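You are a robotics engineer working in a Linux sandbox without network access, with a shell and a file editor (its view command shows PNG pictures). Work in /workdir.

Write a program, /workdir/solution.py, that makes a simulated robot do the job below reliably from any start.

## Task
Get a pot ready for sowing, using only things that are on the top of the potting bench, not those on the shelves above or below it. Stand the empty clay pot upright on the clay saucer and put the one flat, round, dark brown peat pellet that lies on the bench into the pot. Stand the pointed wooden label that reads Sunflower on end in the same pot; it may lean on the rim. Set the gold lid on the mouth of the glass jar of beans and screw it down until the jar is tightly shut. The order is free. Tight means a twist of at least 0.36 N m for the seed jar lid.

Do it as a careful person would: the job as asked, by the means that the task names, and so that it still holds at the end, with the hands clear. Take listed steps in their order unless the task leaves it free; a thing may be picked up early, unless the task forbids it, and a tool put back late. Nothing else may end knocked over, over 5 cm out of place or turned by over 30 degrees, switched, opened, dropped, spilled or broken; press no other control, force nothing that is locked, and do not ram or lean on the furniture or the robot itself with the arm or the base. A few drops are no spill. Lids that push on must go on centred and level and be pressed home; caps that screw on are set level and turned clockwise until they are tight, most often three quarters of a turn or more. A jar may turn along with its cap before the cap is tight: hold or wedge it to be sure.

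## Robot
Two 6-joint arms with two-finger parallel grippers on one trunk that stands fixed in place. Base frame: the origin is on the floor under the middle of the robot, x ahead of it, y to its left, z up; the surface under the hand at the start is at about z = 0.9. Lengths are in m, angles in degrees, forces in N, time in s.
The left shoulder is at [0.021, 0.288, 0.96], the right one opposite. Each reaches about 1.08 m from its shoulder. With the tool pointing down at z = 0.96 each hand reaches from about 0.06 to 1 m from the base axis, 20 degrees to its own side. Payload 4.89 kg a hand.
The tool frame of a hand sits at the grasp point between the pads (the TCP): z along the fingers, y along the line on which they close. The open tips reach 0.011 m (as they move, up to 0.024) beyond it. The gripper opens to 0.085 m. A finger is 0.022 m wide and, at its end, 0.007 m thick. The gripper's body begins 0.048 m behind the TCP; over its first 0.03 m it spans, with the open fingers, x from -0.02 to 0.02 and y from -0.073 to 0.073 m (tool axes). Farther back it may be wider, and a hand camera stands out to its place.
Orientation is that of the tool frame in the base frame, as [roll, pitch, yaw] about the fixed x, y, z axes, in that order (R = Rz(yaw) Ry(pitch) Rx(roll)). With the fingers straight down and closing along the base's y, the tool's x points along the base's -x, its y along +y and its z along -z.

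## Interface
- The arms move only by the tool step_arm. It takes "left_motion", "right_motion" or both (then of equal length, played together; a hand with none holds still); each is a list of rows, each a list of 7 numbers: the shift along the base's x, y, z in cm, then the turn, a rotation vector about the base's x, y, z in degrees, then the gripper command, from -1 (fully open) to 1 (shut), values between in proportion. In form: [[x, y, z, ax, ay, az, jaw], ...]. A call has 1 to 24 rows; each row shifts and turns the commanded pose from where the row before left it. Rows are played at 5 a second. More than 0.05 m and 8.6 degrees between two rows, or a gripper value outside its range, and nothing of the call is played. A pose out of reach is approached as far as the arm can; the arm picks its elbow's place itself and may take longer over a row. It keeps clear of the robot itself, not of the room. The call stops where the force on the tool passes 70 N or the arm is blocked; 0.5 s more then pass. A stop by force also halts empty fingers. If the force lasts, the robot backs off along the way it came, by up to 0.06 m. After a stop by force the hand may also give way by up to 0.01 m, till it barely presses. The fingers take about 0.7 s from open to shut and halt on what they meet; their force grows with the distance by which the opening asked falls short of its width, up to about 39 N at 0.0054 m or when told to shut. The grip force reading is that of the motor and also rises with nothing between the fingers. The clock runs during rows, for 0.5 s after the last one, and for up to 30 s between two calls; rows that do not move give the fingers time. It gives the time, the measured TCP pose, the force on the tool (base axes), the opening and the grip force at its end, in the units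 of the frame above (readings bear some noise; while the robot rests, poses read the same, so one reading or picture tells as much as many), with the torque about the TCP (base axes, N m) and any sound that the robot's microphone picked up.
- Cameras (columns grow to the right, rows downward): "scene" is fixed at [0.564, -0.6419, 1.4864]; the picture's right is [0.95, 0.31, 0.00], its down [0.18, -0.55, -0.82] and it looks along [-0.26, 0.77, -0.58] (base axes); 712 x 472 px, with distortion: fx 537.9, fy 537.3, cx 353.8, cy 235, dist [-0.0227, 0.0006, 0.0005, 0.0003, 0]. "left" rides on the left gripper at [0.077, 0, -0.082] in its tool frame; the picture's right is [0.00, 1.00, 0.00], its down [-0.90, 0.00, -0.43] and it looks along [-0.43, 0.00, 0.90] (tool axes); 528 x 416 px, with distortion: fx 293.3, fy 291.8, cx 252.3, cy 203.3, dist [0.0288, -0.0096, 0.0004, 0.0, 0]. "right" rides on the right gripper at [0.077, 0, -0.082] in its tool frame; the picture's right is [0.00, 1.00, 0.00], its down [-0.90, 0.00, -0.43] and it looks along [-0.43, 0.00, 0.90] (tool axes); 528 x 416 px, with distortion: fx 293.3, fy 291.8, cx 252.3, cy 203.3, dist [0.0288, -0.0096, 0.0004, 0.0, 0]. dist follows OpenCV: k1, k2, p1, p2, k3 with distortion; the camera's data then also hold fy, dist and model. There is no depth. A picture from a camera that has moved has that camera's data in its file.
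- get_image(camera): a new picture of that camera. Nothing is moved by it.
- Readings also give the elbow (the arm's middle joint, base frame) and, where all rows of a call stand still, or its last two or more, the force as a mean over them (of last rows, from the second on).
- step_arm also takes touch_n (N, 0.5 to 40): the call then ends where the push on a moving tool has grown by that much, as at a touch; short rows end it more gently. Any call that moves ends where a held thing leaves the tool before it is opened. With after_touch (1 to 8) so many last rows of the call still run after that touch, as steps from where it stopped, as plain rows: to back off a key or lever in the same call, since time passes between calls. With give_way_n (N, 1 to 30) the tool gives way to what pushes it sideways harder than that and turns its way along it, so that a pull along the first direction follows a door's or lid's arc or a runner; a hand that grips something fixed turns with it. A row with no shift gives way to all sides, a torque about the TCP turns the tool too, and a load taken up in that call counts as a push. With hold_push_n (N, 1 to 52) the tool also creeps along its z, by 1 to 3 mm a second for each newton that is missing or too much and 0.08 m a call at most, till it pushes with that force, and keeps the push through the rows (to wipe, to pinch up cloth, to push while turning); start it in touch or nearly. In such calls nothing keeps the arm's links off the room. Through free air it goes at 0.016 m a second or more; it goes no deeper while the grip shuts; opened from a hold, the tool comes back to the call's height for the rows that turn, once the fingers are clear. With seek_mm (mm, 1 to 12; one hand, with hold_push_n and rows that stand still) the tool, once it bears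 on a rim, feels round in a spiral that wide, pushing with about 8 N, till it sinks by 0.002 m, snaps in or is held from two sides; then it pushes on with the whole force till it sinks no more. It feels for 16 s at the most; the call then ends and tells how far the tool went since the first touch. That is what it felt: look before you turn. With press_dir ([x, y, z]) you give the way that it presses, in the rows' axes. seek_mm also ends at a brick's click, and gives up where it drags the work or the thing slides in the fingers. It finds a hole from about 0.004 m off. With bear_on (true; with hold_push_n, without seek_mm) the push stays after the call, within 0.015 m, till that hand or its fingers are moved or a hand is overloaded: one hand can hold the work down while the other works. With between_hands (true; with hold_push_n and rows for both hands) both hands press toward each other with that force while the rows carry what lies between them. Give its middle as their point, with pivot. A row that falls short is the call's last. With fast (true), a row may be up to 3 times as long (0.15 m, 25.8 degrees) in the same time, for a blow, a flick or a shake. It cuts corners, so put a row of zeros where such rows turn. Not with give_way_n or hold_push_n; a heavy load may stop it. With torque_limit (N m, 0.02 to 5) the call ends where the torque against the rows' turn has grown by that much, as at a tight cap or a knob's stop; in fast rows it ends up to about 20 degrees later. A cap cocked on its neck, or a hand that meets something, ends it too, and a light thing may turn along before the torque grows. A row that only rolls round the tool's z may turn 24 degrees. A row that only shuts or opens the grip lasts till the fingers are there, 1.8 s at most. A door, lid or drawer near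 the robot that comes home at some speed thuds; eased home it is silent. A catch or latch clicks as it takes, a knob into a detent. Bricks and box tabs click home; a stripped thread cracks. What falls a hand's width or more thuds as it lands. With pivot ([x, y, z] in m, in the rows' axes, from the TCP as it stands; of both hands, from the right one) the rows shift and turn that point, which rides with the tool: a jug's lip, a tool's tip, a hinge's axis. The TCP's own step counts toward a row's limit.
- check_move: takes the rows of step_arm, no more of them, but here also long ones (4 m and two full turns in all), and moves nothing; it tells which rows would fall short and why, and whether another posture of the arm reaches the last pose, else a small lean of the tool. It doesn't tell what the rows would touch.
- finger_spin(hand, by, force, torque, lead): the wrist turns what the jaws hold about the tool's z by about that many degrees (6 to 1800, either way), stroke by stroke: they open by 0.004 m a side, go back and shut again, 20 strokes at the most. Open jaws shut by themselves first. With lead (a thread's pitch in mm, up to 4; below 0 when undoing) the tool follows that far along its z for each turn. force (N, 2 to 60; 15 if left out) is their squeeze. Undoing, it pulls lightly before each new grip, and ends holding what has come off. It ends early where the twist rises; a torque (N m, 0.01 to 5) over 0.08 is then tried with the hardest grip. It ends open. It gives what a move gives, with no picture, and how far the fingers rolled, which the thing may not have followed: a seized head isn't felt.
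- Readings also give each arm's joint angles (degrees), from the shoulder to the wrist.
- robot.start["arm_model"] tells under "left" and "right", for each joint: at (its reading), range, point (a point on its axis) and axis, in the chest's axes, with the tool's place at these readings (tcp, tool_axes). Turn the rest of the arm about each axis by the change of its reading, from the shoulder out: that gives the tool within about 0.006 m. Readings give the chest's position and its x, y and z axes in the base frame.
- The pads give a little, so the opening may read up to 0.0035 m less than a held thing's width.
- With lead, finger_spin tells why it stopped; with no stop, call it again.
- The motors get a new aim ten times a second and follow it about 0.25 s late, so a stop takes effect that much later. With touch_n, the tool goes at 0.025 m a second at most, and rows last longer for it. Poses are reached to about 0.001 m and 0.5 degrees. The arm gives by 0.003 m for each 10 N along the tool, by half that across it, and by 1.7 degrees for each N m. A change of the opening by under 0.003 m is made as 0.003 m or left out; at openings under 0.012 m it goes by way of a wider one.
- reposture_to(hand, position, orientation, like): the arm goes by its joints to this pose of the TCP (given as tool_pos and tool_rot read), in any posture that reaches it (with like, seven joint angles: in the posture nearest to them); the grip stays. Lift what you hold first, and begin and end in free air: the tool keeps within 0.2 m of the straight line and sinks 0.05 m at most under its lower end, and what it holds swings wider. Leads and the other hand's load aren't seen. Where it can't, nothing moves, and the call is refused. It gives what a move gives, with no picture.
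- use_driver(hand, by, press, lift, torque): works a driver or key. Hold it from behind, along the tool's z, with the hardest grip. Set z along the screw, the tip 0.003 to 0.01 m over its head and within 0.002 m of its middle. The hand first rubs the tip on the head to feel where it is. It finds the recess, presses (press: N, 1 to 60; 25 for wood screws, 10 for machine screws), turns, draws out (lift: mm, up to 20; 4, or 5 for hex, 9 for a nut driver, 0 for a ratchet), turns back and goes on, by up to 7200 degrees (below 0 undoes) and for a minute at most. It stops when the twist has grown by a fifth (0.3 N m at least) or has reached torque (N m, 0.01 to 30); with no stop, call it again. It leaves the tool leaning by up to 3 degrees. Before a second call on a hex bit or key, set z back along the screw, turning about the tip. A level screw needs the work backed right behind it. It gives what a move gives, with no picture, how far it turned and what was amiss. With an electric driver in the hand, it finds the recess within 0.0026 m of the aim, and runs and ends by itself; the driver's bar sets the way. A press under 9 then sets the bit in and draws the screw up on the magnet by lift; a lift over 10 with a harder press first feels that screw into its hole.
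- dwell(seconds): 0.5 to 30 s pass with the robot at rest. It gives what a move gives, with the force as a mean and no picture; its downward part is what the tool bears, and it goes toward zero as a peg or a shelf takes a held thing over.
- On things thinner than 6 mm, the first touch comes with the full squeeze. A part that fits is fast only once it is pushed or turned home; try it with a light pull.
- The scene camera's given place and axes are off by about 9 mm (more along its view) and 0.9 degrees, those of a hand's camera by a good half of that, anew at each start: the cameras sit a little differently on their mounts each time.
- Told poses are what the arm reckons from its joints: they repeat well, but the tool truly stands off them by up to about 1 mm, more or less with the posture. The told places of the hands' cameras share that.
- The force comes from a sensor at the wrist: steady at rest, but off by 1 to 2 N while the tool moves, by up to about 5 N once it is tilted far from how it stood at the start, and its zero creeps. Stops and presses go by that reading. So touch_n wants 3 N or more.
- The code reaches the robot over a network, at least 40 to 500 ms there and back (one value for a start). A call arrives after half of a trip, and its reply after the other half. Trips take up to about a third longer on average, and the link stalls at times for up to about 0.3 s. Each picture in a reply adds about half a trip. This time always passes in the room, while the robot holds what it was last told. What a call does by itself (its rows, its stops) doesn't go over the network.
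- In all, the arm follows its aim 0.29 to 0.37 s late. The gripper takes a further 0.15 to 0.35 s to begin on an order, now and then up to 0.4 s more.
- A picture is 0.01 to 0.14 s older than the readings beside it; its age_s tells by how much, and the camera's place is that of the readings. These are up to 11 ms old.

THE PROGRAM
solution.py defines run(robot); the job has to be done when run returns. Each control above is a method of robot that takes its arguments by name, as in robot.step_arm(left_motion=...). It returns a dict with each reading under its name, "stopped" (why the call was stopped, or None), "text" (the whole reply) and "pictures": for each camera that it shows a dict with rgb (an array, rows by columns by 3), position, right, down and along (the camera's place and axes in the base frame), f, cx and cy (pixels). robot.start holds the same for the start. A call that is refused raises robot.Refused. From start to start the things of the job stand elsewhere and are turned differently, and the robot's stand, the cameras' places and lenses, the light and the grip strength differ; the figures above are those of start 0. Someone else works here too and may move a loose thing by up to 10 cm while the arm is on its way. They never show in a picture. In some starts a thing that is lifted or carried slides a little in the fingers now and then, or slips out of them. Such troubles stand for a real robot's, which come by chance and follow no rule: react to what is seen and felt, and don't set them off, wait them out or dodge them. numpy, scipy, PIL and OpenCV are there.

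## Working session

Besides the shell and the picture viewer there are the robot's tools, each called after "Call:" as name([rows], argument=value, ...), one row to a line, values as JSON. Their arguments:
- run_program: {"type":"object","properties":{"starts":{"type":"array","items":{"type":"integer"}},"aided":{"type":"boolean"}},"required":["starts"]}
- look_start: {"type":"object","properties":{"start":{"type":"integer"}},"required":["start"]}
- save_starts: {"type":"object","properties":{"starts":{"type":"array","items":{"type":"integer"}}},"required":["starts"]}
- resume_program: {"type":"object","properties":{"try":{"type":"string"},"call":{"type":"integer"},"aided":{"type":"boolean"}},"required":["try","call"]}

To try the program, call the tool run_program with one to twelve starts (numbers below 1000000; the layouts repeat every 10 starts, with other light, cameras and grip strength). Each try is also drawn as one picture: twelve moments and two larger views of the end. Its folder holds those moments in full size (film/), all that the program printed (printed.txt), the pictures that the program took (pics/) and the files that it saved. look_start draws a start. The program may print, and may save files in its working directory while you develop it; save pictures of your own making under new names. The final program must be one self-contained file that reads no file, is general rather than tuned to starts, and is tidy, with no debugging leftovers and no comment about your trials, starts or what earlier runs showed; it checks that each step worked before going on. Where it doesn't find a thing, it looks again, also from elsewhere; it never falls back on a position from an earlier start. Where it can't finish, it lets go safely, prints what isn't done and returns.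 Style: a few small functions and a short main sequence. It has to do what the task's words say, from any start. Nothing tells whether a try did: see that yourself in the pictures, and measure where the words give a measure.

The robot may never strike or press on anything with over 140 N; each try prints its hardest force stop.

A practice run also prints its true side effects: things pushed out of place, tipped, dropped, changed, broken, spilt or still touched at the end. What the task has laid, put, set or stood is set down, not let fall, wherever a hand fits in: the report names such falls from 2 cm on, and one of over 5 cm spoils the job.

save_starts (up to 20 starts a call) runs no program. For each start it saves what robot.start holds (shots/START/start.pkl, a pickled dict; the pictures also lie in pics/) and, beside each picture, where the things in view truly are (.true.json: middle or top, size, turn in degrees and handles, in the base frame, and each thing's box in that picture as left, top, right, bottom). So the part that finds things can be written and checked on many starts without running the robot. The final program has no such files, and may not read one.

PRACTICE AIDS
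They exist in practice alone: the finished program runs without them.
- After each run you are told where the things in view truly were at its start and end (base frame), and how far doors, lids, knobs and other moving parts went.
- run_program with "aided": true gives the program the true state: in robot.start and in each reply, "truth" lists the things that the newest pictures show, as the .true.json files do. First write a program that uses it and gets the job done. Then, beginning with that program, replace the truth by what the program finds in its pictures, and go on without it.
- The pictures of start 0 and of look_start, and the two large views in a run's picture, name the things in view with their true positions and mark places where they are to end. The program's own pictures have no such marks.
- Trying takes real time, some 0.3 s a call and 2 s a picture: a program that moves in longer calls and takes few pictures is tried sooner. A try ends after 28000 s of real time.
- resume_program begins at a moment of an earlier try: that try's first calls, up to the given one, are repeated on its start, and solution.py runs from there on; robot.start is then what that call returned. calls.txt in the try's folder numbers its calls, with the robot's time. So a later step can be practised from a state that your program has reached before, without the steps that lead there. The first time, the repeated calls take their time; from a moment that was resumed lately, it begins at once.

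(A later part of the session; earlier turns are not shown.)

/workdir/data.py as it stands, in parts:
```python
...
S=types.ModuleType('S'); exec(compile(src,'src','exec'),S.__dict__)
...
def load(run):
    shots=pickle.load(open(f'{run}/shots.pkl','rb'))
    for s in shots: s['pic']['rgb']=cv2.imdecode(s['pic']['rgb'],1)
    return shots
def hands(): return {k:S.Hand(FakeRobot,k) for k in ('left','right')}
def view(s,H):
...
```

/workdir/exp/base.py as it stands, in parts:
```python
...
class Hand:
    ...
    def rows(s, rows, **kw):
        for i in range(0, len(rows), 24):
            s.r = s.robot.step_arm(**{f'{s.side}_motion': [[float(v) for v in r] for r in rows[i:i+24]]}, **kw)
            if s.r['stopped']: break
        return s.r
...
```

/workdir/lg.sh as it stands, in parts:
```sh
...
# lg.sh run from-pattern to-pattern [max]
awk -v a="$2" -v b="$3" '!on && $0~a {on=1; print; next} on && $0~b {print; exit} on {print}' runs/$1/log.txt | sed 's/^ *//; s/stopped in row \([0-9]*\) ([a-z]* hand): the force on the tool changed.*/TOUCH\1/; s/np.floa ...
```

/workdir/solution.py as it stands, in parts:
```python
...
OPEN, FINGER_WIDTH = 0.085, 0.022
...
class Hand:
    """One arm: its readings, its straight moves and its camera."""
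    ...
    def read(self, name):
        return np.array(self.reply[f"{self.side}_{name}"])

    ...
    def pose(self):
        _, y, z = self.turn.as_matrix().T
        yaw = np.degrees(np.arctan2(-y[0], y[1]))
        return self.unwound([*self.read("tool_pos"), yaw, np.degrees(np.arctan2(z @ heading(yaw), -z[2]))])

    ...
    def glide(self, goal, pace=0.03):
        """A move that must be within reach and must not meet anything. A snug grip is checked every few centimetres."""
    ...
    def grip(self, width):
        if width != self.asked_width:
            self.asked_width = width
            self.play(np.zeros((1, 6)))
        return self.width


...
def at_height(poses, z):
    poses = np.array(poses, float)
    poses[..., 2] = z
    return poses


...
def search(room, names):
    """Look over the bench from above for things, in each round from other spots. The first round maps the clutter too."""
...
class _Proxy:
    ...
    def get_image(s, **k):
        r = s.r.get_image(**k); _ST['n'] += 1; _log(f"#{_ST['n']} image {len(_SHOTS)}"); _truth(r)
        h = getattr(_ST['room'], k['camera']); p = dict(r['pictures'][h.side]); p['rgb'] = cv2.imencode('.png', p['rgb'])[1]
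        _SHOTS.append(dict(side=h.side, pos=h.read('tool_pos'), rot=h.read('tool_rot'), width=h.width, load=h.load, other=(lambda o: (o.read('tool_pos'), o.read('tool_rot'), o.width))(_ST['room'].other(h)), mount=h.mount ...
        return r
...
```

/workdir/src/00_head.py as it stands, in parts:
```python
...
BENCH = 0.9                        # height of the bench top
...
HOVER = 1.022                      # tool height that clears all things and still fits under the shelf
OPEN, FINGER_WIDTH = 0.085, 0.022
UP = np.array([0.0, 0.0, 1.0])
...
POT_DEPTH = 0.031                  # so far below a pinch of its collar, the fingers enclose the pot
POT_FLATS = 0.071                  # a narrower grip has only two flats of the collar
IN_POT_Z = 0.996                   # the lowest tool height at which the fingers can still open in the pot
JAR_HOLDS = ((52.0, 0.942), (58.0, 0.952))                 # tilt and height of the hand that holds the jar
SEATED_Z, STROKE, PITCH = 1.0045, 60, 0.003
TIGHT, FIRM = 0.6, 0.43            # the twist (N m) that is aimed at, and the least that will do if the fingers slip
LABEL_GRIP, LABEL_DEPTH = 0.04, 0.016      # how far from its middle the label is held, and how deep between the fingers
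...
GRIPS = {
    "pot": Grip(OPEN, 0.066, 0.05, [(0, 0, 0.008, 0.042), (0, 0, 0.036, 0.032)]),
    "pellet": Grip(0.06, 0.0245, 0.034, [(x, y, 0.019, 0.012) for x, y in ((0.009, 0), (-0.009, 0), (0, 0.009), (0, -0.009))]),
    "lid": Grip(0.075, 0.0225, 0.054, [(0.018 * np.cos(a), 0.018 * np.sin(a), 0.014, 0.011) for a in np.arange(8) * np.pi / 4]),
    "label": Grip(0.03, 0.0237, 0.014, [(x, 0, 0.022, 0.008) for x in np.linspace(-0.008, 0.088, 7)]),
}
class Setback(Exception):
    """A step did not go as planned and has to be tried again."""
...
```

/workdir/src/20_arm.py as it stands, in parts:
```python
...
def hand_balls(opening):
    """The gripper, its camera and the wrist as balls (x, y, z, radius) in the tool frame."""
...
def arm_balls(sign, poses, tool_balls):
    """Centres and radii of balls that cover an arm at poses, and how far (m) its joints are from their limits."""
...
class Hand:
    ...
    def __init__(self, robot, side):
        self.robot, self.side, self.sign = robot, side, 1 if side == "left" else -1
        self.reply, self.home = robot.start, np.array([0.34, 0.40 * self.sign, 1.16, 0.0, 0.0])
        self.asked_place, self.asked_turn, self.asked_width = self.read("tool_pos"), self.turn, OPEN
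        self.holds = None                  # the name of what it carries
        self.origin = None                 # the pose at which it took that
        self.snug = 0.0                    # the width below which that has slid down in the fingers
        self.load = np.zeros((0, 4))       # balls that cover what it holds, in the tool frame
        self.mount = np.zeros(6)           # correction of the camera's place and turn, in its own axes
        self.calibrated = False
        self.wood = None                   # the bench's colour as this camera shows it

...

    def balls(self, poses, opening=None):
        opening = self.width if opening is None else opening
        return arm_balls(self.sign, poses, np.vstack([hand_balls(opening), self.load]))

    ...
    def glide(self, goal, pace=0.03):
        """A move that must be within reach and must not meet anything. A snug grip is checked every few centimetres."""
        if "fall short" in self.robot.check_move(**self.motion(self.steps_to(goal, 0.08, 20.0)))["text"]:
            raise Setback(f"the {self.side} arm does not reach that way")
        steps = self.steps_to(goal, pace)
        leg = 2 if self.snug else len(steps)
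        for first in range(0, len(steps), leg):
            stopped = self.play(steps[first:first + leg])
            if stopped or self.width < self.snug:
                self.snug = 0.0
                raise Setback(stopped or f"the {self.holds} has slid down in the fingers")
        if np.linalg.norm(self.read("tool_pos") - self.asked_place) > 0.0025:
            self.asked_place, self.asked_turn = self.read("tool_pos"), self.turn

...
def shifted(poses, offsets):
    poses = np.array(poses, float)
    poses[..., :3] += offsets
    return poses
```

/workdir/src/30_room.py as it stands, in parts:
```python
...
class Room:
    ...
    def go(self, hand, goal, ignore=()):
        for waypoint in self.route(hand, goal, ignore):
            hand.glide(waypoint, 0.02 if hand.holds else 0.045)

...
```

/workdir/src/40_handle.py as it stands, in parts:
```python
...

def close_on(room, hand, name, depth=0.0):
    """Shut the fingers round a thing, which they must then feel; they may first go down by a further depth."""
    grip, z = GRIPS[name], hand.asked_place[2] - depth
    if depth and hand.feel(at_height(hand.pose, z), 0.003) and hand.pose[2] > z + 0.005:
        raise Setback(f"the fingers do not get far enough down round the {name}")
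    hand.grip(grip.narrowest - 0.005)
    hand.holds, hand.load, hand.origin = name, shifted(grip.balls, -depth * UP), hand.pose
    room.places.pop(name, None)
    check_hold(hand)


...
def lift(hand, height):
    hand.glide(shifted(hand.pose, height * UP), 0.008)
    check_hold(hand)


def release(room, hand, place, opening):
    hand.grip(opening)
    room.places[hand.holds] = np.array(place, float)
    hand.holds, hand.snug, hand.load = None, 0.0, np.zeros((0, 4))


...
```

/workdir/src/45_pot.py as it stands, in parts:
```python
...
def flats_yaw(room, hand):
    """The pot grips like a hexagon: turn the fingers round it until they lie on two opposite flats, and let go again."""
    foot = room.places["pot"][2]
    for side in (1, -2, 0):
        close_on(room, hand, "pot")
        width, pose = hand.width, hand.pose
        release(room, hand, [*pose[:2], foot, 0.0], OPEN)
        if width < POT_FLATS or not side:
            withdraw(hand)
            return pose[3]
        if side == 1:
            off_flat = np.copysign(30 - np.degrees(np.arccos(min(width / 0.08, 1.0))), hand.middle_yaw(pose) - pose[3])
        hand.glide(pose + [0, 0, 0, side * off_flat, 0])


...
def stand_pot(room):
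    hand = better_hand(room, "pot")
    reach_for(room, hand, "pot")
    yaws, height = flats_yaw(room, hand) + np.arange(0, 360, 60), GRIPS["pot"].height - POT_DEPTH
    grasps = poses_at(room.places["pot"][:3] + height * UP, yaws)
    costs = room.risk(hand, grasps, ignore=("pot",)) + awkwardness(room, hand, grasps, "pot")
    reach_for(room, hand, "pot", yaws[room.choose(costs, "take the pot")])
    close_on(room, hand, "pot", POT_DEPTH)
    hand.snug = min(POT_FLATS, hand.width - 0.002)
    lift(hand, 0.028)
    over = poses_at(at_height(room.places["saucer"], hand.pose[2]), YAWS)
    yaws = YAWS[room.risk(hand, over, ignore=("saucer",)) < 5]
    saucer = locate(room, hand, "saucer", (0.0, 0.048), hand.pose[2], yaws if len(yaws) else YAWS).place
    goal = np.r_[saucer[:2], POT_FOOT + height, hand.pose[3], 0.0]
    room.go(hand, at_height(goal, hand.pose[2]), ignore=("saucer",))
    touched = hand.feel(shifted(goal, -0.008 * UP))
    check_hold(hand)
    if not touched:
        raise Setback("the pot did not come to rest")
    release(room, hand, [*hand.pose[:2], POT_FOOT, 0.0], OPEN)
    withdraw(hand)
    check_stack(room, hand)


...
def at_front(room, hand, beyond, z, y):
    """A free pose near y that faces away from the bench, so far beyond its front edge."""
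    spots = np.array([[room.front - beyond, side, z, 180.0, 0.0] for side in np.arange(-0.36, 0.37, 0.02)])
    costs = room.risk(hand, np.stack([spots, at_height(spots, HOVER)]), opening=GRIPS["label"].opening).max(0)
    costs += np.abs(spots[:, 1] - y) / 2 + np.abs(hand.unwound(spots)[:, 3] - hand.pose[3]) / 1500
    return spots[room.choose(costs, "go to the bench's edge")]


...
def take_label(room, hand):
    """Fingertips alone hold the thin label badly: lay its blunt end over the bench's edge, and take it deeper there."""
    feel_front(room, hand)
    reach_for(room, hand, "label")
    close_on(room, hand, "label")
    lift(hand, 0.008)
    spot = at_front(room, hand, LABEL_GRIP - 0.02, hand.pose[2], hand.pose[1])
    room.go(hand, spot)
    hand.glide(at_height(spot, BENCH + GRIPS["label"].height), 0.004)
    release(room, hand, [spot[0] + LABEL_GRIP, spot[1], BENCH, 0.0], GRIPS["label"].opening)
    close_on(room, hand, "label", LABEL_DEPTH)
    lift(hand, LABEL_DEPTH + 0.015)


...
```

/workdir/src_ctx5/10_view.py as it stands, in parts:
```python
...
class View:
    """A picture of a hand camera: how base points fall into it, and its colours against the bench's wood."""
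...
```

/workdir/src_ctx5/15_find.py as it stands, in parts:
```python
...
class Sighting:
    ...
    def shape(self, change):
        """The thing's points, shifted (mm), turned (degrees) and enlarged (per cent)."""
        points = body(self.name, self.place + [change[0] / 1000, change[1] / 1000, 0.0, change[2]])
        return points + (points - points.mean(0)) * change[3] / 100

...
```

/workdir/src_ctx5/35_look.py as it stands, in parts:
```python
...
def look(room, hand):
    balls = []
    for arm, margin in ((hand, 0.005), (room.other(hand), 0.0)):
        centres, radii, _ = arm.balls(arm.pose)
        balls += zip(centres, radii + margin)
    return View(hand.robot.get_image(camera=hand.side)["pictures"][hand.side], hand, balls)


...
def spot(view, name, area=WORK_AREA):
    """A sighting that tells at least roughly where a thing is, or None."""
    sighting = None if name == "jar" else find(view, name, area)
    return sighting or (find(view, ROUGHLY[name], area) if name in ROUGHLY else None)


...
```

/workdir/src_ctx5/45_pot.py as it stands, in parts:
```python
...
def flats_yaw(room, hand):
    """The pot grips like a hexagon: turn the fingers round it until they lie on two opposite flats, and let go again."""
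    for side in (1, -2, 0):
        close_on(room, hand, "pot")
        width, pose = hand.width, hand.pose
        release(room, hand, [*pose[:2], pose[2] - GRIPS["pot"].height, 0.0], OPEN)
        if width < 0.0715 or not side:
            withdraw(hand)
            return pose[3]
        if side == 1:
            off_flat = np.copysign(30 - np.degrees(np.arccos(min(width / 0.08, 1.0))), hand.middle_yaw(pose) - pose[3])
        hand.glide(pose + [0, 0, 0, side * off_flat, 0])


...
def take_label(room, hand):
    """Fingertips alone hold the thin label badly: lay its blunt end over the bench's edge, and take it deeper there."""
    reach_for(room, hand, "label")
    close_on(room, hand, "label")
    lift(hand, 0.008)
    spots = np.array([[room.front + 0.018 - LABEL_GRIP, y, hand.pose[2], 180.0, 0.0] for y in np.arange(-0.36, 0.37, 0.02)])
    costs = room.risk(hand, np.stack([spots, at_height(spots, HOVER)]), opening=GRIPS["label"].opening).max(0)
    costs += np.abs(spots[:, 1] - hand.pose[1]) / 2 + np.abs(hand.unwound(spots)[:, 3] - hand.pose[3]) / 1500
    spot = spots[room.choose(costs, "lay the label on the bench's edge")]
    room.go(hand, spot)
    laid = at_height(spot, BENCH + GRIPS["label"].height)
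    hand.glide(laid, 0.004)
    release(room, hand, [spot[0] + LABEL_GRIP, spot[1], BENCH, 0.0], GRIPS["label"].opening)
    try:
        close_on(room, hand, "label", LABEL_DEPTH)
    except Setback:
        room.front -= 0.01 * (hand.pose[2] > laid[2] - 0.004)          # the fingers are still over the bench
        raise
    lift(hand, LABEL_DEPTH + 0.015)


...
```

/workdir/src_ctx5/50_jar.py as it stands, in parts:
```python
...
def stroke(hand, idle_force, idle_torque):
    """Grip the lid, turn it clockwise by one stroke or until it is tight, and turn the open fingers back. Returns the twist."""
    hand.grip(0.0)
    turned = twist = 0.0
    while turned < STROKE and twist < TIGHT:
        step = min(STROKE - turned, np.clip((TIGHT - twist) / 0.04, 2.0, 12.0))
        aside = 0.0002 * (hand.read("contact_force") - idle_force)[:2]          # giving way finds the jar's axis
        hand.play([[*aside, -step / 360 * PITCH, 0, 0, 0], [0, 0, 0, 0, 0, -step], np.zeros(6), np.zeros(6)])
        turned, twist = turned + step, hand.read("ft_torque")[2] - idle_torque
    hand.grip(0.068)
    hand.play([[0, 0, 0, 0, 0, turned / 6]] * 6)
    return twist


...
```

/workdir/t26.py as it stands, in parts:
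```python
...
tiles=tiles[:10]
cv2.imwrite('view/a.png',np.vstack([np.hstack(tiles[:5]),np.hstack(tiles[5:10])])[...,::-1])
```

```bash
cd /workdir; f() { sed 's/^ *//; s/np.float64//g; s/  */ /g; s/stopped in row \([0-9]*\) ([a-z]* hand): the force on the tool changed.*/TOUCH\1/; s/\[ /[/g; s/ \]/]/g' | cut -c1-${1:-100}; }; for r in 024_start56 022_start49; do echo == $r; awk '/> hold_jar/{on=1} /> stand_label/{on=0} on' runs/$r/log.txt | grep "\* jar\|^ *= [-0-9]\|> seat\|> release" | f | tr '\n' ';'; echo; done; awk '/> screw_down/{on=1} /> stand_label/{on=0} on' runs/024_start56/log.txt | tail -32 | f | grep -v "\* lid"
python3 - <<'E'
from data import *
for p in ([0.7651,0.0979,1.0225,0.7,-11.8],[0.768,0.093,1.022,0,-12]):
    c,r,s=S.arm_balls(1,np.array(p),S.hand_balls(0.085)); print(s, c[-19:-7].round(3).tolist()[:6])
E
```

```text
== 024_start56
* jar (0.583, 0.135, 0.9, 107.0, 0);* jar (0.583, 0.136, 0.9, 107.0, 0);* jar (0.583, 0.135, 0.9, 107.0, 0);> seat_lid;= 0.03;= 0.03;= 0.03;= 0.03;* jar (0.583, 0.135, 0.9, 106.0, 0);* jar (0.583, 0.135, 0.9, 105.0, 0);* jar (0.583, 0.135, 0.9, 103.0, 0);* jar (0.583, 0.136, 0.9, 100.0, 0);* jar (0.583, 0.135, 0.9, 96.0, 0);* jar (0.583, 0.135, 0.9, 88.0, 0);* jar (0.583, 0.136, 0.9, 85.0, 0);* jar (0.582, 0.136, 0.9, 87.0, 0);= 0.82;> release;
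== 022_start49
> seat_lid;* jar (0.755, 0.086, 0.9, 175.0, 0);* jar (0.755, 0.087, 0.9, 175.0, 0);* jar (0.755, 0.086, 0.9, 175.0, 0);= 0.05;* jar (0.756, 0.086, 0.9, 174.0, 0);* jar (0.755, 0.086, 0.9, 174.0, 0);* jar (0.755, 0.087, 0.9, 174.0, 0);* jar (0.755, 0.087, 0.9, 175.0, 0);* jar (0.755, 0.086, 0.9, 175.0, 0);= 0.05;* jar (0.756, 0.086, 0.9, 174.0, 0);* jar (0.755, 0.086, 0.9, 174.0, 0);* jar (0.755, 0.087, 0.9, 174.0, 0);* jar (0.755, 0.086, 0.9, 175.0, 0);* jar (0.755, 0.086, 0.9, 174.0, 0);= 0.060000000000000005;* jar (0.756, 0.086, 0.9, 174.0, 0);* jar (0.755, 0.086, 0.9, 174.0, 0);* jar (0.755, 0.087, 0.9, 174.0, 0);* jar (0.756, 0.087, 0.9, 174.0, 0);* jar (0.755, 0.087, 0.9, 174.0, 0);= 0.05;* jar (0.756, 0.086, 0.9, 174.0, 0);* jar (0.756, 0.087, 0.9, 172.0, 0);* jar (0.756, 0.087, 0.9, 167.0, 0);* jar (0.756, 0.087, 0.9, 161.0, 0);* jar (0.756, 0.088, 0.9, 161.0, 0);* jar (0.756, 0.088, 0.9, 162.0, 0);= 0.63;> release;> release [(0.4204), (-0.1109), (0.899), 0.0];> release [(0.4213), (-0.1099), (0.8978999999999999), 0.0];= 25.500349065495946;> release [(0.4195), (-0.1093), (0.8985000000000001), 0.0];= 39.797905634671295;> release [(0.5762), (-0.1751), 0.905, 0.0];> release [(0.5776807849607919), (-0.17572226522337123), 0.911, 0.0];
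#267 t391 l n4 [0.5831 0.1353 1.0024] [-72.2 -0.2] w 0.0572 F [-0.1, 0.1, -0.7] Tz 0.6 
#268 t393 l n4 [0.5835 0.1349 1.0024] [-74.4 -0.2] w 0.0572 F [-0.4, 0.1, 0.0] Tz 0.54 
* jar (0.583, 0.135, 0.9, 105.0, 0)
#269 t394 l n4 [0.5835 0.1351 1.0024] [-76.5 -0.3] w 0.0572 F [-0.8, 0.4, -0.2] Tz 0.58 
#270 t396 l n4 [0.5835 0.1352 1.0025] [-78.9 -0.2] w 0.0572 F [-0.1, 0.1, -0.5] Tz 0.49 
* jar (0.583, 0.135, 0.9, 103.0, 0)
#271 t398 l n4 [0.5832 0.1355 1.0026] [-82.1 -0.3] w 0.0572 F [-0.8, 2.0, 0.5] Tz 0.47 
* jar (0.583, 0.136, 0.9, 100.0, 0)
#272 t400 l n4 [0.5833 0.1343 1.0026] [-86.4 -0.1] w 0.0572 F [0.3, 0.2, -0.3] Tz 0.33 
* jar (0.583, 0.135, 0.9, 96.0, 0)
#273 t402 l n4 [0.5831 0.1348 1.0026] [-94.2 -0.2] w 0.0572 F [-1.2, 2.3, -0.6] Tz 0.11 
* jar (0.583, 0.135, 0.9, 88.0, 0)
#274 t404 l n4 [0.5829 0.1352 1.0022] [-104.9 0.2] w 0.0576 F [-1.7, -1.5, -0.2] Tz 0.85 
* jar (0.583, 0.136, 0.9, 85.0, 0)
#275 t406 l n1 [0.5834 0.1355 1.0025] [-106.5 -0.1] w 0.0688 F [-0.3, 0.1, -0.6] Tz 0.03 
* jar (0.582, 0.136, 0.9, 87.0, 0)
#276 t408 l n6 [0.5833 0.1355 1.0027] [-49.6 0.] w 0.0688 F [-0.2, 0.4, 0.0] Tz 0.02 
= 0.82
> release
#278 t410 l n2 [0.5833 0.1357 1.022] [-49.8 0.] w 0.0688 F [-0.2, 0.4, -0.3] Tz 0.02 
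#279 t412 l n1 [0.5833 0.1357 1.0219] [-49.8 0.] w 0.0852 F [-0.2, 0.6, -0.3] Tz 0.02 
#280 t414 r n1 [0.586 0.1272 0.9419] [109.8 52.1] w 0.0848 F [2.2, 0.8, -1.2] Tz 0.26 
#282 t416 r n5 [0.6104 0.0621 0.9455] [109.8 52.2] w 0.0848 F [1.5, 1.3, -1.4] Tz 0.19 
0.028458190718254728 [[0.767, 0.11, 1.269], [0.719, 0.122, 1.279], [0.729, 0.163, 1.279], [0.739, 0.204, 1.279], [0.749, 0.245, 1.279], [0.695, 0.259, 1.273]]
0.02333678814356588 [[0.771, 0.105, 1.269], [0.723, 0.117, 1.279], [0.734, 0.158, 1.279], [0.744, 0.199, 1.279], [0.754, 0.24, 1.279], [0.7, 0.254, 1.272]]
```

```bash
cd /workdir; python3 - <<'E'
from data import *
ims=[]
for run in ('runs/024_start53','runs/024_start54','runs/022_start41','runs/024_start56'):
    shots=load(run)
    for i,s in enumerate(shots):
        if len(s['load'])==2:
            im=s['pic']['rgb'].copy(); t=s['truth']['pot']
            cv2.putText(im,f"{run[-2:]}/{i} tcp-foot {s['pos'][2]-t[2]:.3f} w {s['width']}",(5,15),0,0.55,(255,255,0),1); ims.append(im)
shots=load('runs/024_start54'); ims=ims[:5]+[shots[7]['pic']['rgb']]
ims=[cv2.resize(i,None,fx=.75,fy=.75,interpolation=cv2.INTER_AREA) for i in ims]
cv2.imwrite('view/a.png',np.vstack([np.hstack(ims[:3]),np.hstack(ims[3:6])])[...,::-1])
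E
```

```text
(no output)
```

View /workdir/view/a.png

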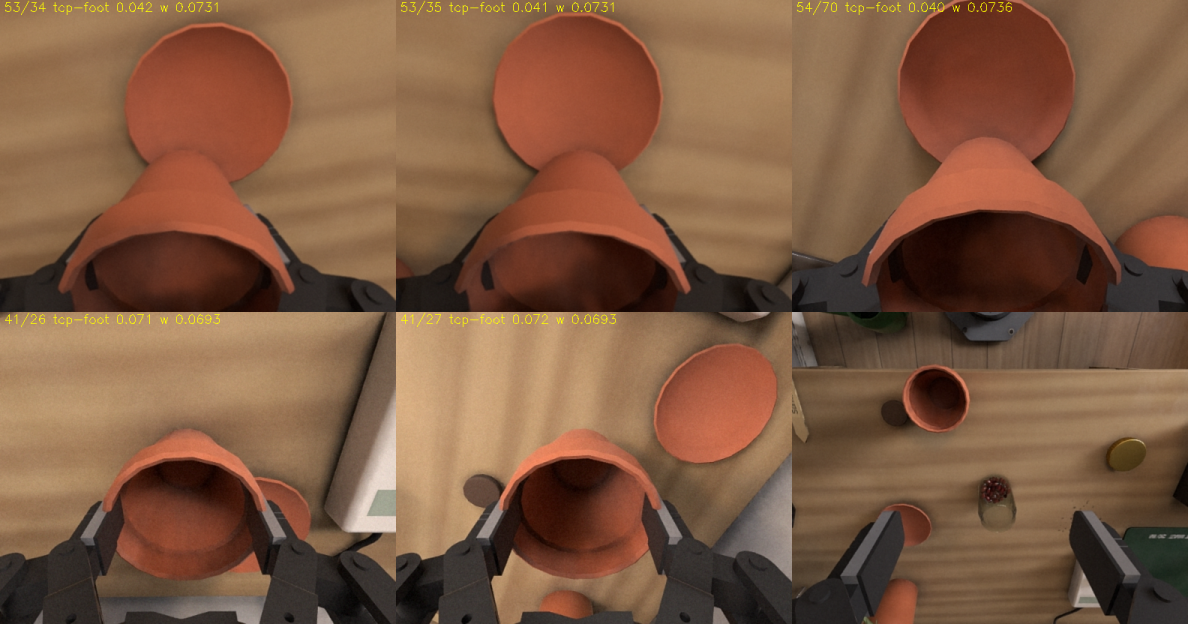

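```bash
cd /workdir; python3 - <<'E'
import glob,re
for f in sorted(glob.glob('runs/02[24]_start*/log.txt')):
    L=open(f).read().split('\n'); on=False; out=[]; prev=None
    for l in L:
        if '> screw_down' in l: on=True
        if on and '> release' in l: break
        if on:
            m=re.search(r' n4 .*?\] \[\s*(-?[\d.]+) .*Tz (-?[\d.]+)',l)
            if m:
                y,t=float(m.group(1)),float(m.group(2))
                if t>0.12 or out: out.append(f"{t:.2f}({prev-y:.0f})")
                prev=y
    print(f[5:16],' '.join(out))
E
cat > exp/p_depth.py <<'E'

def run(robot):
    hand = Hand(robot, "right"); hand.asked_width = OPEN
    p = hand.pose; out = []
    for z in (0.966, 0.960, 0.955, 0.951, 0.947, 0.943, 0.939, 0.935):
        hand.glide(at_height(p, z), 0.004)
        hand.grip(0.045)
        out.append((hand.pose[2], hand.width, robot.get_image(camera="right")["pictures"]["right"]["rgb"]))
        hand.grip(OPEN)
    import pickle; pickle.dump(out, open('depth.pkl', 'wb'))
E
cat src/*.py exp/p_depth.py > solution.py; grep -n "close_on pot" -A1 runs/024_start54/log.txt | grep "n1[01]" | cut -c1-60
```

```text
022_start40 0.28(-49) 0.48(8) 0.55(3) 0.57(2) 0.61(2)
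022_start41 0.29(-48) 0.47(7) 0.55(3) 0.59(2)
022_start43 0.36(-49) 0.49(6) 0.56(2) 0.57(2) 0.61(2)
022_start44 0.21(-48) 0.43(9) 0.52(4) 0.55(2) 0.59(2)
022_start45 0.23(-48) 0.49(9) 0.55(3) 0.63(2)
022_start46 0.29(-49) 0.46(7) 0.54(3) 0.60(2)
022_start47 0.28(-48) 0.48(8) 0.55(3) 0.58(2) 0.64(2)
022_start48 0.30(-48) 0.45(6) 0.55(3) 0.57(2) 0.64(2)
022_start49 0.28(-49) 0.41(8) 0.04(5) 0.54(11) 0.62(2)
024_start41 0.28(-48) 0.48(8) 0.55(3) 0.61(2)
024_start47 0.28(-49) 0.46(8) 0.55(3) 0.59(2)
024_start50 0.28(-48) 0.50(8) 0.59(3) 0.65(2)
024_start52 0.28(-48) 0.49(8) 0.57(3) 0.61(2)
024_start53 0.26(-49) 0.50(8) 0.54(3) 0.59(2) 0.64(2)
024_start54 0.27(-48) 0.51(8) 0.56(2) 0.61(2)
024_start55 0.31(-48) 0.51(7) 0.56(3) 0.61(2) 0.63(2)
024_start56 0.31(-48) 0.50(7) 0.60(3) 0.54(2) 0.58(2) 0.49(2) 0.47(3) 0.33(4) 0.11(8) 0.85(11)
024_start58 0.31(-49) 0.49(7) 0.52(2) 0.59(2) 0.64(2)
024_start59 0.22(-48) 0.27(9) 0.53(8) 0.56(2) 0.59(2)
177-    #170 t215 r n11 {'touch_n': 4.0} [ 0.3483 -0.1022  0
293-    #290 t341 r n11 {'touch_n': 4.0} [ 0.3458 -0.1056  0
```

Call:
resume_program(try="022_start45", call=109, aided=true)

```text
start 45: the program ran to its end; ended at 136 s after 40 calls; force stops 0; side effects: none; picture: runs/025_start45/film.png
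truly, at the start (base frame, m): clay pot middle [0.394, -0.115, 0.937], turned -115.0 degrees; clay saucer middle [0.592, -0.043, 0.907], turned 3.0 degrees; peat pellet middle [0.467, 0.079, 0.904], turned -149.0 degrees; plant label middle [0.388, -0.222, 0.901], turned 136.0 degrees; seed jar middle [0.559, 0.086, 0.944], turned 109.0 degrees; garden trowel middle [0.477, -0.381, 0.913], turned -172.0 degrees; seed jar lid middle [0.45, 0.25, 0.906], turned 180.0 degrees; bag sealer press arm middle [0.704, -0.55, 1.065], turned to -32.0 degrees (shut -32.0, open 0.0); spider plant middle [0.789, -0.173, 0.975], turned 180.0 degrees; bag sealer middle [0.71, -0.49, 0.945], turned 180.0 degrees
truly, at the end (base frame, m): clay pot middle [0.394, -0.114, 0.937], turned -110.0 degrees; clay saucer middle [0.592, -0.043, 0.907], turned 3.0 degrees; peat pellet middle [0.467, 0.079, 0.904], turned -149.0 degrees; plant label middle [0.388, -0.222, 0.901], turned 136.0 degrees; seed jar middle [0.559, 0.086, 0.944], turned 109.0 degrees; garden trowel middle [0.477, -0.381, 0.913], turned -172.0 degrees; seedling tray middle [0.46, 0.47, 0.934], turned 180.0 degrees; seed jar lid middle [0.45, 0.25, 0.906], turned 180.0 degrees; spider plant middle [0.789, -0.173, 0.975], turned 180.0 degrees
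truly, parts that move: bag sealer press arm turns from -32 (shut) to 0 (open) degrees: -32 at the start, -32 to -32 on the way, -32 at the end
```

```bash
cd /workdir; python3 - <<'E'
from data import *
np.set_printoptions(precision=2,suppress=True,linewidth=200)
def share(rgb,wood,rows=(-45,-20)):
    c=cv2.blur(rgb[rows[0]:rows[1]].astype(np.float32),(5,5))+4
    return np.mean(np.log(c[...,0]/c[...,1])-wood>0.2)
H=hands(); sh=load('runs/022_start45'); view(sh[4],H); wood=H['right'].wood[0]
for z,w,rgb in pickle.load(open('runs/025_start45/depth.pkl','rb')):
    print(round(z-.9,4),w,np.array([share(rgb,wood,r) for r in ((-70,-45),(-45,-20),(-20,None),(-10,None))]))
for run in sorted(glob.glob('runs/02[124]_*')):
    try: shots=load(run)
    except: continue
    H=hands(); view(shots[0],H); view(shots[4],H)
    print(run[5:],[(round(s['pos'][2]-s['truth']['pot'][2],3).item(),round(share(s['pic']['rgb'],H[s['side']].wood[0],(-20,None)),2).item()) for s in shots if len(s['load'])==2])
E
```

```text
0.0662 0.0697 [0.39 0.24 0.09 0.14]
0.0605 0.0697 [0.45 0.38 0.23 0.2 ]
0.0554 0.0697 [0.46 0.45 0.36 0.33]
0.0515 0.0694 [0.52 0.52 0.45 0.43]
0.0471 0.0694 [0.56 0.56 0.53 0.53]
0.0441 0.0704 [0.61 0.58 0.58 0.58]
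0.0415 0.0728 [0.64 0.62 0.6  0.6 ]
0.0385 0.0762 [0.69 0.7  0.63 0.63]
021_start26 [(0.041, 0.3)]
021_start35 [(0.041, 0.72), (0.041, 0.71), (0.041, 0.72)]
021_start37 [(0.041, 0.37)]
021_start38 [(0.04, 0.59)]
022_start40 [(0.041, 0.45)]
022_start41 [(0.071, 0.0), (0.072, 0.05), (0.072, 0.01), (0.041, 0.46)]
022_start43 [(0.04, 0.46)]
022_start44 [(0.041, 0.5)]
022_start45 [(0.041, 0.6)]
022_start46 [(0.04, 0.63)]
022_start47 [(0.039, 0.45)]
022_start48 [(0.039, 0.64)]
022_start49 [(0.041, 0.51)]
024_start41 [(0.042, 0.19)]
024_start47 [(0.039, 0.46)]
024_start50 [(0.041, 0.44)]
024_start52 [(0.04, 0.46)]
024_start53 [(0.042, 0.52), (0.041, 0.52)]
024_start54 [(0.04, 0.57)]
024_start55 [(0.042, 0.16)]
024_start56 [(0.041, 0.49)]
024_start58 [(0.041, 0.4)]
024_start59 [(0.041, 0.53)]
```

```bash
cd /workdir; python3 - <<'E'
from data import *
np.set_printoptions(precision=2,suppress=True,linewidth=200)
def ext(rgb,wood,rows):
    c=rgb[rows[0]:rows[1],70:-70].mean(0)+4
    c=cv2.blur(c[None].astype(np.float32),(3,1))[0]
    k=np.flatnonzero(np.log(c[:,0]/c[:,1])-wood>0.15)
    return int(np.ptp(k)) if len(k) else 0
R=((-60,-50),(-40,-30),(-25,-15),(-10,None))
H=hands(); sh=load('runs/022_start45'); view(sh[4],H); wood=H['right'].wood[0]
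for z,w,rgb in pickle.load(open('runs/025_start45/depth.pkl','rb')):
    print(round(z-.9,4),w,[ext(rgb,wood,r) for r in R])
for run in sorted(glob.glob('runs/02[124]_*')):
    try: shots=load(run)
    except: continue
    H=hands(); view(shots[0],H); view(shots[4],H)
    print(run[5:],[(round(s['pos'][2]-s['truth']['pot'][2],3).item(),[ext(s['pic']['rgb'],H[s['side']].wood[0],r) for r in R]) for s in shots if len(s['load'])==2][:4])
E
```

```text
0.0662 0.0697 [222, 139, 17, 79]
0.0605 0.0697 [259, 241, 158, 108]
0.0554 0.0697 [262, 297, 294, 172]
0.0515 0.0694 [302, 298, 294, 272]
0.0471 0.0694 [304, 299, 295, 297]
0.0441 0.0704 [330, 308, 303, 304]
0.0415 0.0728 [335, 328, 312, 309]
0.0385 0.0762 [337, 342, 336, 319]
021_start26 [(0.041, [271, 260, 250, 238])]
021_start35 [(0.041, [342, 370, 377, 385]), (0.041, [339, 365, 377, 384]), (0.041, [343, 369, 378, 385])]
021_start37 [(0.041, [264, 252, 244, 233])]
021_start38 [(0.04, [350, 348, 312, 312])]
022_start40 [(0.041, [280, 255, 244, 234])]
022_start41 [(0.071, [0, 0, 0, 0]), (0.072, [0, 57, 69, 0]), (0.072, [6, 0, 0, 0]), (0.041, [265, 255, 247, 239])]
022_start43 [(0.04, [274, 264, 255, 244])]
022_start44 [(0.041, [318, 275, 268, 261])]
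022_start45 [(0.041, [336, 333, 314, 311])]
022_start46 [(0.04, [341, 348, 344, 324])]
022_start47 [(0.039, [282, 255, 244, 235])]
022_start48 [(0.039, [323, 340, 343, 339])]
022_start49 [(0.041, [310, 280, 275, 267])]
024_start41 [(0.042, [253, 242, 231, 204])]
024_start47 [(0.039, [284, 258, 247, 237])]
024_start50 [(0.041, [263, 250, 241, 233])]
024_start52 [(0.04, [280, 262, 251, 241])]
024_start53 [(0.042, [298, 313, 277, 272]), (0.041, [299, 314, 279, 273])]
024_start54 [(0.04, [340, 306, 300, 300])]
024_start55 [(0.042, [231, 216, 206, 188])]
024_start56 [(0.041, [290, 280, 269, 260])]
024_start58 [(0.041, [259, 247, 237, 226])]
024_start59 [(0.041, [320, 290, 283, 278])]
```

```bash
cd /workdir; f() { sed 's/^ *//; s/np.float64//g; s/  */ /g; s/stopped in row \([0-9]*\) ([a-z]* hand): the force on the tool changed.*/TOUCH\1/; s/\[ /[/g; s/ \]/]/g' | cut -c1-${1:-100}; }; grep -A22 "#188 t217" runs/024_start58/log.txt | f 230| grep "#"; for r in runs/0*_start?8; do echo $r; grep -A5 -m1 "> locate jar" $r/log.txt | grep "#.* n[0-9]" | tail -1 | f; done; grep -l "arm was blocked" runs/*/log.txt
```

```text
#188 t217 l n4 [0.7651 0.0979 1.0225] [0.7 -11.8] w 0.0853 F [0.4, -0.5, 0.3] Tz -0.01 stopped in row 4 (left hand): the arm was blocked; the commanded pose is now the measured one
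#190 t220 l n2 [0.7651 0.1045 1.0221] [10.2 -11.8] w 0.0853 F [0.6, -0.6, 0.2] Tz -0.01 
#191 image 33
#193 t223 l n2 [0.7649 0.113 1.0215] [20.1 -11.9] w 0.0853 F [0.4, -0.7, 0.5] Tz -0.02 
#195 t227 r n14 [0.6311 0.0799 0.9413] [10.2 51.9] w 0.0853 F [-1.9, -1.4, 0.3] Tz 0.13 
#196 image 34
#197 t232 r n15 {'touch_n': 5.0} [0.7004 0.0923 0.9412] [10.3 52.] w 0.0853 F [-2.6, -0.8, 0.8] Tz 0.05 
runs/016_start28
#186 t329 l n4 [0.7587 0.0848 1.022] [-10.1 -12.1] w 0.0853 F [-0.7, 0.8, 0.3] Tz 0.03 
runs/018_start28
#166 t197 l n4 [0.7621 0.096 1.0228] [0.1 -11.8] w 0.0853 F [-0.1, 0.6, 0.1] Tz 0.01 
runs/019_start38
#175 t211 l n5 [0.7653 0.082 1.0217] [-0.1 -12.4] w 0.0851 F [-0.3, 0.3, -0.3] Tz 0.0 
runs/020_start38
#167 t195 l n4 [0.7665 0.082 1.0219] [0. -12.3] w 0.0851 F [-0.1, 0.6, -0.5] Tz 0.01 
runs/021_start38
#179 t209 l n7 [0.7653 0.0829 1.0221] [0.1 -12.1] w 0.0851 F [-0.4, 0.1, -0.8] Tz -0.01 
runs/022_start48
#182 t189 l n5 [0.7631 0.0921 1.021] [-0.2 -12.] w 0.0851 F [-0.8, -0.3, 0.5] Tz 0.0 
runs/024_start58
#188 t217 l n4 [0.7651 0.0979 1.0225] [0.7 -11.8] w 0.0853 F [0.4, -0.5, 0.3] Tz -0.01 stopped in ro
runs/016_start29/log.txt
runs/018_start28/log.txt
runs/018_start29/log.txt
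runs/024_start58/log.txt
```

```bash
cd /workdir; f() { sed 's/^ *//; s/np.float64//g; s/  */ /g; s/stopped in row \([0-9]*\) ([a-z]* hand): the force on the tool changed.*/TOUCH\1/; s/\[ /[/g; s/ \]/]/g' | cut -c1-${1:-100}; }; for r in 016_start29 018_start28 018_start29; do echo $r; grep -B2 "#.*arm was blocked" runs/$r/log.txt | grep "#" | f 90; done; ls runs/024_start58/film runs/022_start48/film | head -30 | tr '\n' ' '
```

```text
016_start29
#116 t197 r n14 {'touch_n': 5.0} [0.7523 0.0702 0.9547] [100.4 54.9] w 0.0852 F [-0.8, -1.
018_start28
#287 t370 r n13 {'touch_n': 3.0} [0.6346 -0.1943 1.0298] [-19.9 79.9] w 0.018 F [0.7, 0.2,
#288 t373 r n7 {'touch_n': 3.0} [0.6454 -0.196 1.037] [-19.7 80.5] w 0.018 F [1.1, 0.7, 0.
018_start29
#288 t354 r n11 [0.6129 -0.3381 1.0493] [-7.4 77.2] w 0.0179 F [-2.5, -1.9, -1.8] Tz 0.33 
#364 t446 r n11 [0.6124 -0.3369 1.0494] [-7.8 77.7] w 0.0179 F [-2.3, -2.2, -1.8] Tz 0.37 
#444 t543 r n11 [0.6126 -0.3346 1.0492] [-8. 77.6] w 0.0179 F [-2.8, -2.0, -1.6] Tz 0.35 s
#510 t622 r n11 [0.6132 -0.3343 1.0481] [-8.1 77.5] w 0.0179 F [-2.4, -1.8, -1.5] Tz 0.33 
#572 t703 r n11 [0.6157 -0.3349 1.048] [-7.6 77.1] w 0.0179 F [-2.3, -2.0, -1.4] Tz 0.35 s
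#638 t785 r n11 [0.6139 -0.3337 1.0478] [-5.7 77.2] w 0.0179 F [-2.5, -1.5, -1.5] Tz 0.27 
runs/022_start48/film: 00_0s.png 01_23s.png 02_49s.png 03_73s.png 04_100s.png 05_124s.png 06_157s.png 07_200s.png 08_250s.png 09_312s.png 10_388s.png 11_464s.png  runs/024_start58/film: 00_0s.png 01_50s.png 02_87s.png 03_140s.png 04_194s.png 05_297s.png 06_412s.png 07_598s.png 08_700s.png 09_865s.png 10_1010s.png 11_1235s.png 
```

Call:
look_start(start=58)

```text
t: 0.0
left_tool_pos: [0.463, 0.1051, 1.185]
left_tool_rot: [-180.0, -0.1, -179.9]
left_contact_force: [0.0, 0.0, 0.0]
left_ft_torque: [0.0, 0.0, 0.0]
left_grip_width: 0.0853
left_finger_force: 0.0
left_joint angles: [22.8, 0.5, 0.0, 83.3, 83.8, 90.0, 22.9]
left_elbow: [0.0612, 0.412, 1.3849]
right_tool_pos: [0.4702, -0.3054, 1.203]
right_tool_rot: [-180.0, 0.0, 180.0]
right_contact_force: [0.0, 0.0, 0.0]
right_ft_torque: [0.0, 0.0, 0.0]
right_grip_width: 0.0853
right_finger_force: 0.0
right_joint angles: [-2.7, -11.1, 0.0, 91.1, 80.0, 90.0, -2.7]
right_elbow: [-0.022, -0.4091, 1.377]
chest position: [-0.0, 0.0001, 0.9601]
chest axes: [[1.0, 0.0, 0.0], [0.0, 1.0, 0.0], [0.0, 0.0, 1.0]]
pictures: runs/026_start58/pics/000_scene.png, runs/026_start58/pics/000_right.png, runs/026_start58/pics/000_left.png
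```

```bash
cd /workdir; python3 - <<'E'
import cv2,numpy as np
a=cv2.imread('runs/026_start58/pics/000_scene.png'); b=cv2.imread('runs/024_start58/film/05_297s.png')
b=cv2.resize(b,(int(b.shape[1]*a.shape[0]/b.shape[0]),a.shape[0]))
cv2.imwrite('view/a.png',cv2.resize(np.hstack([a,b]),None,fx=.85,fy=.85,interpolation=cv2.INTER_AREA))
E
```

```text
(no output)
```

View /workdir/view/a.png

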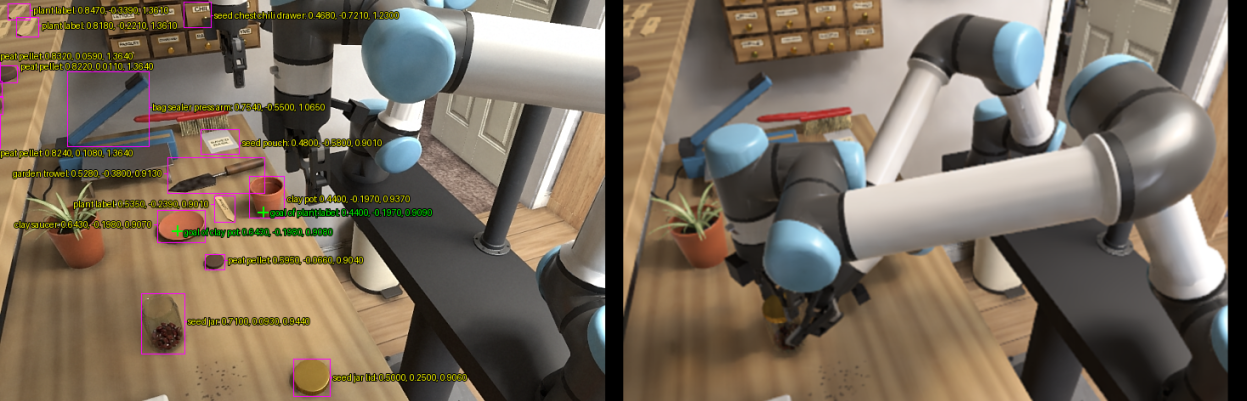

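```bash
cd /workdir; cat > ed.py <<'E'
def sub(p,a,b):
    s=open(p).read(); assert s.count(a)==1,(p,a,s.count(a)); open(p,'w').write(s.replace(a,b))
E
python3 - <<'E'
from ed import sub
sub('src/20_arm.py',"        self.snug = 0.0                    # the width below which that has slid down in the fingers\n","        self.least_span = 0                # a held pot that spans less of the picture has slid down\n")
sub('src/20_arm.py','A snug grip is checked every few centimetres.','A held pot is looked at every few centimetres.')
sub('src/20_arm.py','leg = 2 if self.snug else len(steps)','leg = 2 if self.least_span else len(steps)')
sub('src/20_arm.py','''            if stopped or self.width < self.snug:
                self.snug = 0.0
                raise Setback(stopped or f"the {self.holds} has slid down in the fingers")
''','''            if stopped or (self.least_span and self.clay_span() < self.least_span):
                self.least_span = 0
                raise Setback(stopped or "the pot has slid down in the fingers")
''')
sub('src/20_arm.py','''    def balls(self, poses, opening=None):''','''    def picture(self):
        return self.robot.get_image(camera=self.side)["pictures"][self.side]

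    def clay_span(self):
        """Over how many columns a held pot reaches at the foot of the camera's picture."""
        red, green, _ = np.log(self.picture()["rgb"][-25:-15, 70:-70].mean(0) + 4.0).T
        return np.ptp(np.r_[np.flatnonzero(red - green > self.wood[0] + 0.15), len(red) // 2])

    def balls(self, poses, opening=None):''')
sub('src/35_look.py','View(hand.robot.get_image(camera=hand.side)["pictures"][hand.side], hand, balls)','View(hand.picture(), hand, balls)')
sub('src/40_handle.py','hand.holds, hand.snug, hand.load = None, 0.0, np.zeros((0, 4))','hand.holds, hand.least_span, hand.load = None, 0, np.zeros((0, 4))')
sub('src/45_pot.py','''    hand.snug = min(POT_FLATS, hand.width - 0.002)
    lift(hand, 0.028)
''','''    hand.least_span = 0.6 * hand.clay_span()
    lift(hand, 0.033)
''')
sub('src/00_head.py',"POT_FLATS = 0.071                  # a narrower grip has only two flats of the collar\n","")
sub('src/45_pot.py','width < POT_FLATS','width < 0.0715')
sub('src/45_pot.py','''    spot = at_front(room, hand, LABEL_GRIP - 0.02, hand.pose[2], hand.pose[1])
    room.go(hand, spot)
    hand.glide(at_height(spot, BENCH + GRIPS["label"].height), 0.004)
    release(room, hand, [spot[0] + LABEL_GRIP, spot[1], BENCH, 0.0], GRIPS["label"].opening)
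    close_on(room, hand, "label", LABEL_DEPTH)
    lift(hand, LABEL_DEPTH + 0.015)
''','''    spot = at_front(room, hand, FINGER_WIDTH / 2 + 0.005, hand.pose[2], hand.pose[1])
    room.go(hand, spot)
    hand.glide(at_height(spot, BENCH + GRIPS["label"].height + 0.005), 0.004)          # any lower, the tips could tip it off
    release(room, hand, [spot[0] + LABEL_GRIP, spot[1], BENCH, 0.0], 0.05)
    close_on(room, hand, "label", LABEL_DEPTH, 0.005)
    lift(hand, LABEL_DEPTH + 0.012)
''')
sub('src/45_pot.py','at_height(spots, HOVER)]), opening=GRIPS["label"].opening)','at_height(spots, HOVER)]), opening=0.05)')
sub('src/40_handle.py','def close_on(room, hand, name, depth=0.0):','def close_on(room, hand, name, depth=0.0, above=0.0):')
sub('src/40_handle.py','hand.asked_place[2] - depth\n','hand.asked_place[2] - above - depth\n')
sub('src/50_jar.py','''    turned = twist = 0.0
    while turned < STROKE and twist < TIGHT:
        step = min(STROKE - turned, np.clip((TIGHT - twist) / 0.04, 2.0, 12.0))
''','''    turned = twist = most = 0.0
    while turned < STROKE and most < TIGHT and (most < FIRM or twist == most):          # a firm twist that falls: something slips
        step = min(STROKE - turned, np.clip((TIGHT - most) / 0.04, 2.0, 12.0))
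''')
sub('src/50_jar.py','''hand.read("ft_torque")[2] - idle_torque
''','''hand.read("ft_torque")[2] - idle_torque
        most = max(most, twist)
''')
sub('src/50_jar.py','    return twist\n','    return most\n')
sub('src/00_head.py','TIGHT, FIRM = 0.6, 0.43 ','TIGHT, FIRM = 0.55, 0.43')
E
grep -n "TIGHT, FIRM" src/00_head.py; f() { sed 's/^ *//; s/np.float64//g; s/  */ /g; s/stopped in row \([0-9]*\) ([a-z]* hand): the force on the tool changed.*/TOUCH\1/; s/\[ /[/g; s/ \]/]/g' | cut -c1-${1:-110}; }; grep -B9 -A1 -m1 "Setback the pellet is not in the hand" runs/024_start55/log.txt | f; grep -B12 -m1 "Setback the right camera" runs/024_start55/log.txt | grep "\* label\|image" | f
```

```text
61:TIGHT, FIRM = 0.55, 0.43           # the twist (N m) that is aimed at, and the least that will do if the fingers slip
> notice pellet
= seen pellet [0.466 0.0788 0.9 0.] fit 1.00 seen 1.00 err [-1. -0.2]
= seen pellet [0.466 0.0788 0.9 0.] fit 1.00 seen 1.00 err [-1. -0.2]
#188 t259 r n1 [0.4659 0.0788 0.9648] [10.3 -0.2] w 0.0605 F [0.3, -0.5, -0.5] Tz -0.01 
#190 t261 r n2 [0.4651 0.0793 0.9531] [20.2 -0.2] w 0.0605 F [0.5, 0.0, -0.2] Tz 0.01 
#191 t263 r n8 {'touch_n': 4.0} [0.4654 0.0793 0.925] [20.2 -0.2] w 0.0605 F [-0.3, -0.6, 0.0] Tz 0.02 
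* pellet (0.441, 0.15, 0.9, -148.0, 0)
> close_on pellet
#192 t265 r n1 [0.4654 0.0793 0.9249] [20.2 -0.2] w 0.0292 F [-0.1, -0.6, 0.2] Tz 0.02 
! Setback the pellet is not in the hand
! Setback the pellet is not in the hand
#96 image 24
#99 image 25
#102 image 26
```

```bash
cd /workdir; python3 - <<'E'
from ed import sub
sub('src/40_handle.py','def close_on(room, hand, name, depth=0.0, above=0.0):','def close_on(room, hand, name, depth=0.0):')
sub('src/40_handle.py','hand.asked_place[2] - above - depth\n','hand.asked_place[2] - depth\n')
sub('src/45_pot.py','''    hand.glide(at_height(spot, BENCH + GRIPS["label"].height + 0.005), 0.004)          # any lower, the tips could tip it off
''','''    laid = at_height(spot, BENCH + GRIPS["label"].height)
    hand.glide(shifted(laid, 0.005 * UP), 0.004)           # any lower, fingers that lost hold would tip it off the bench
''')
sub('src/45_pot.py','''    close_on(room, hand, "label", LABEL_DEPTH, 0.005)
''','''    hand.glide(laid)
    close_on(room, hand, "label", LABEL_DEPTH)
''')
E
./build.sh exp/debug.py; f() { sed 's/^ *//; s/np.float64//g; s/  */ /g; s/\[ /[/g; s/ \]/]/g' | cut -c1-${1:-90}; }; for r in 55 50; do awk '/> calibrate \(.label/{on=1} on{print} /Setback the right/{exit}' runs/024_start$r/log.txt | grep "seen\|\* label\|image" | f | tr '\n' ';'; echo; done
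```

```text
1347 solution.py
#93 image 23;#96 image 24;= seen label [0.3869 -0.2181 0.9 316.2589] fit 0.97 seen 1.00 err [-1.1 3.9];#99 image 25;= seen label [0.3862 -0.22 0.9 316.176] fit 1.00 seen 1.00 err [-1.8 2.];= seen label [0.3862 -0.22 0.9 316.176] fit 1.00 seen 1.00 err [-1.8 2.];#102 image 26;
#68 image 15;= seen label [0.4007 -0.2016 0.9 89.9544] fit 0.97 seen 1.00 err [-0.3 0.4];= seen label [0.4007 -0.2016 0.9 89.9544] fit 0.97 seen 1.00 err [-0.3 0.4];#71 image 16;= seen label [0.4002 -0.2017 0.9 89.9504] fit 0.96 seen 1.00 err [-0.8 0.3];* label (0.404, -0.156, 0.9, -91.0, 0);#74 image 17;* label (0.406, -0.139, 0.9, -91.0, 0);= seen label [0.4039 -0.1418 0.9 88.9159] fit 1.00 seen 0.93 err [-2.1 -2.8];
```

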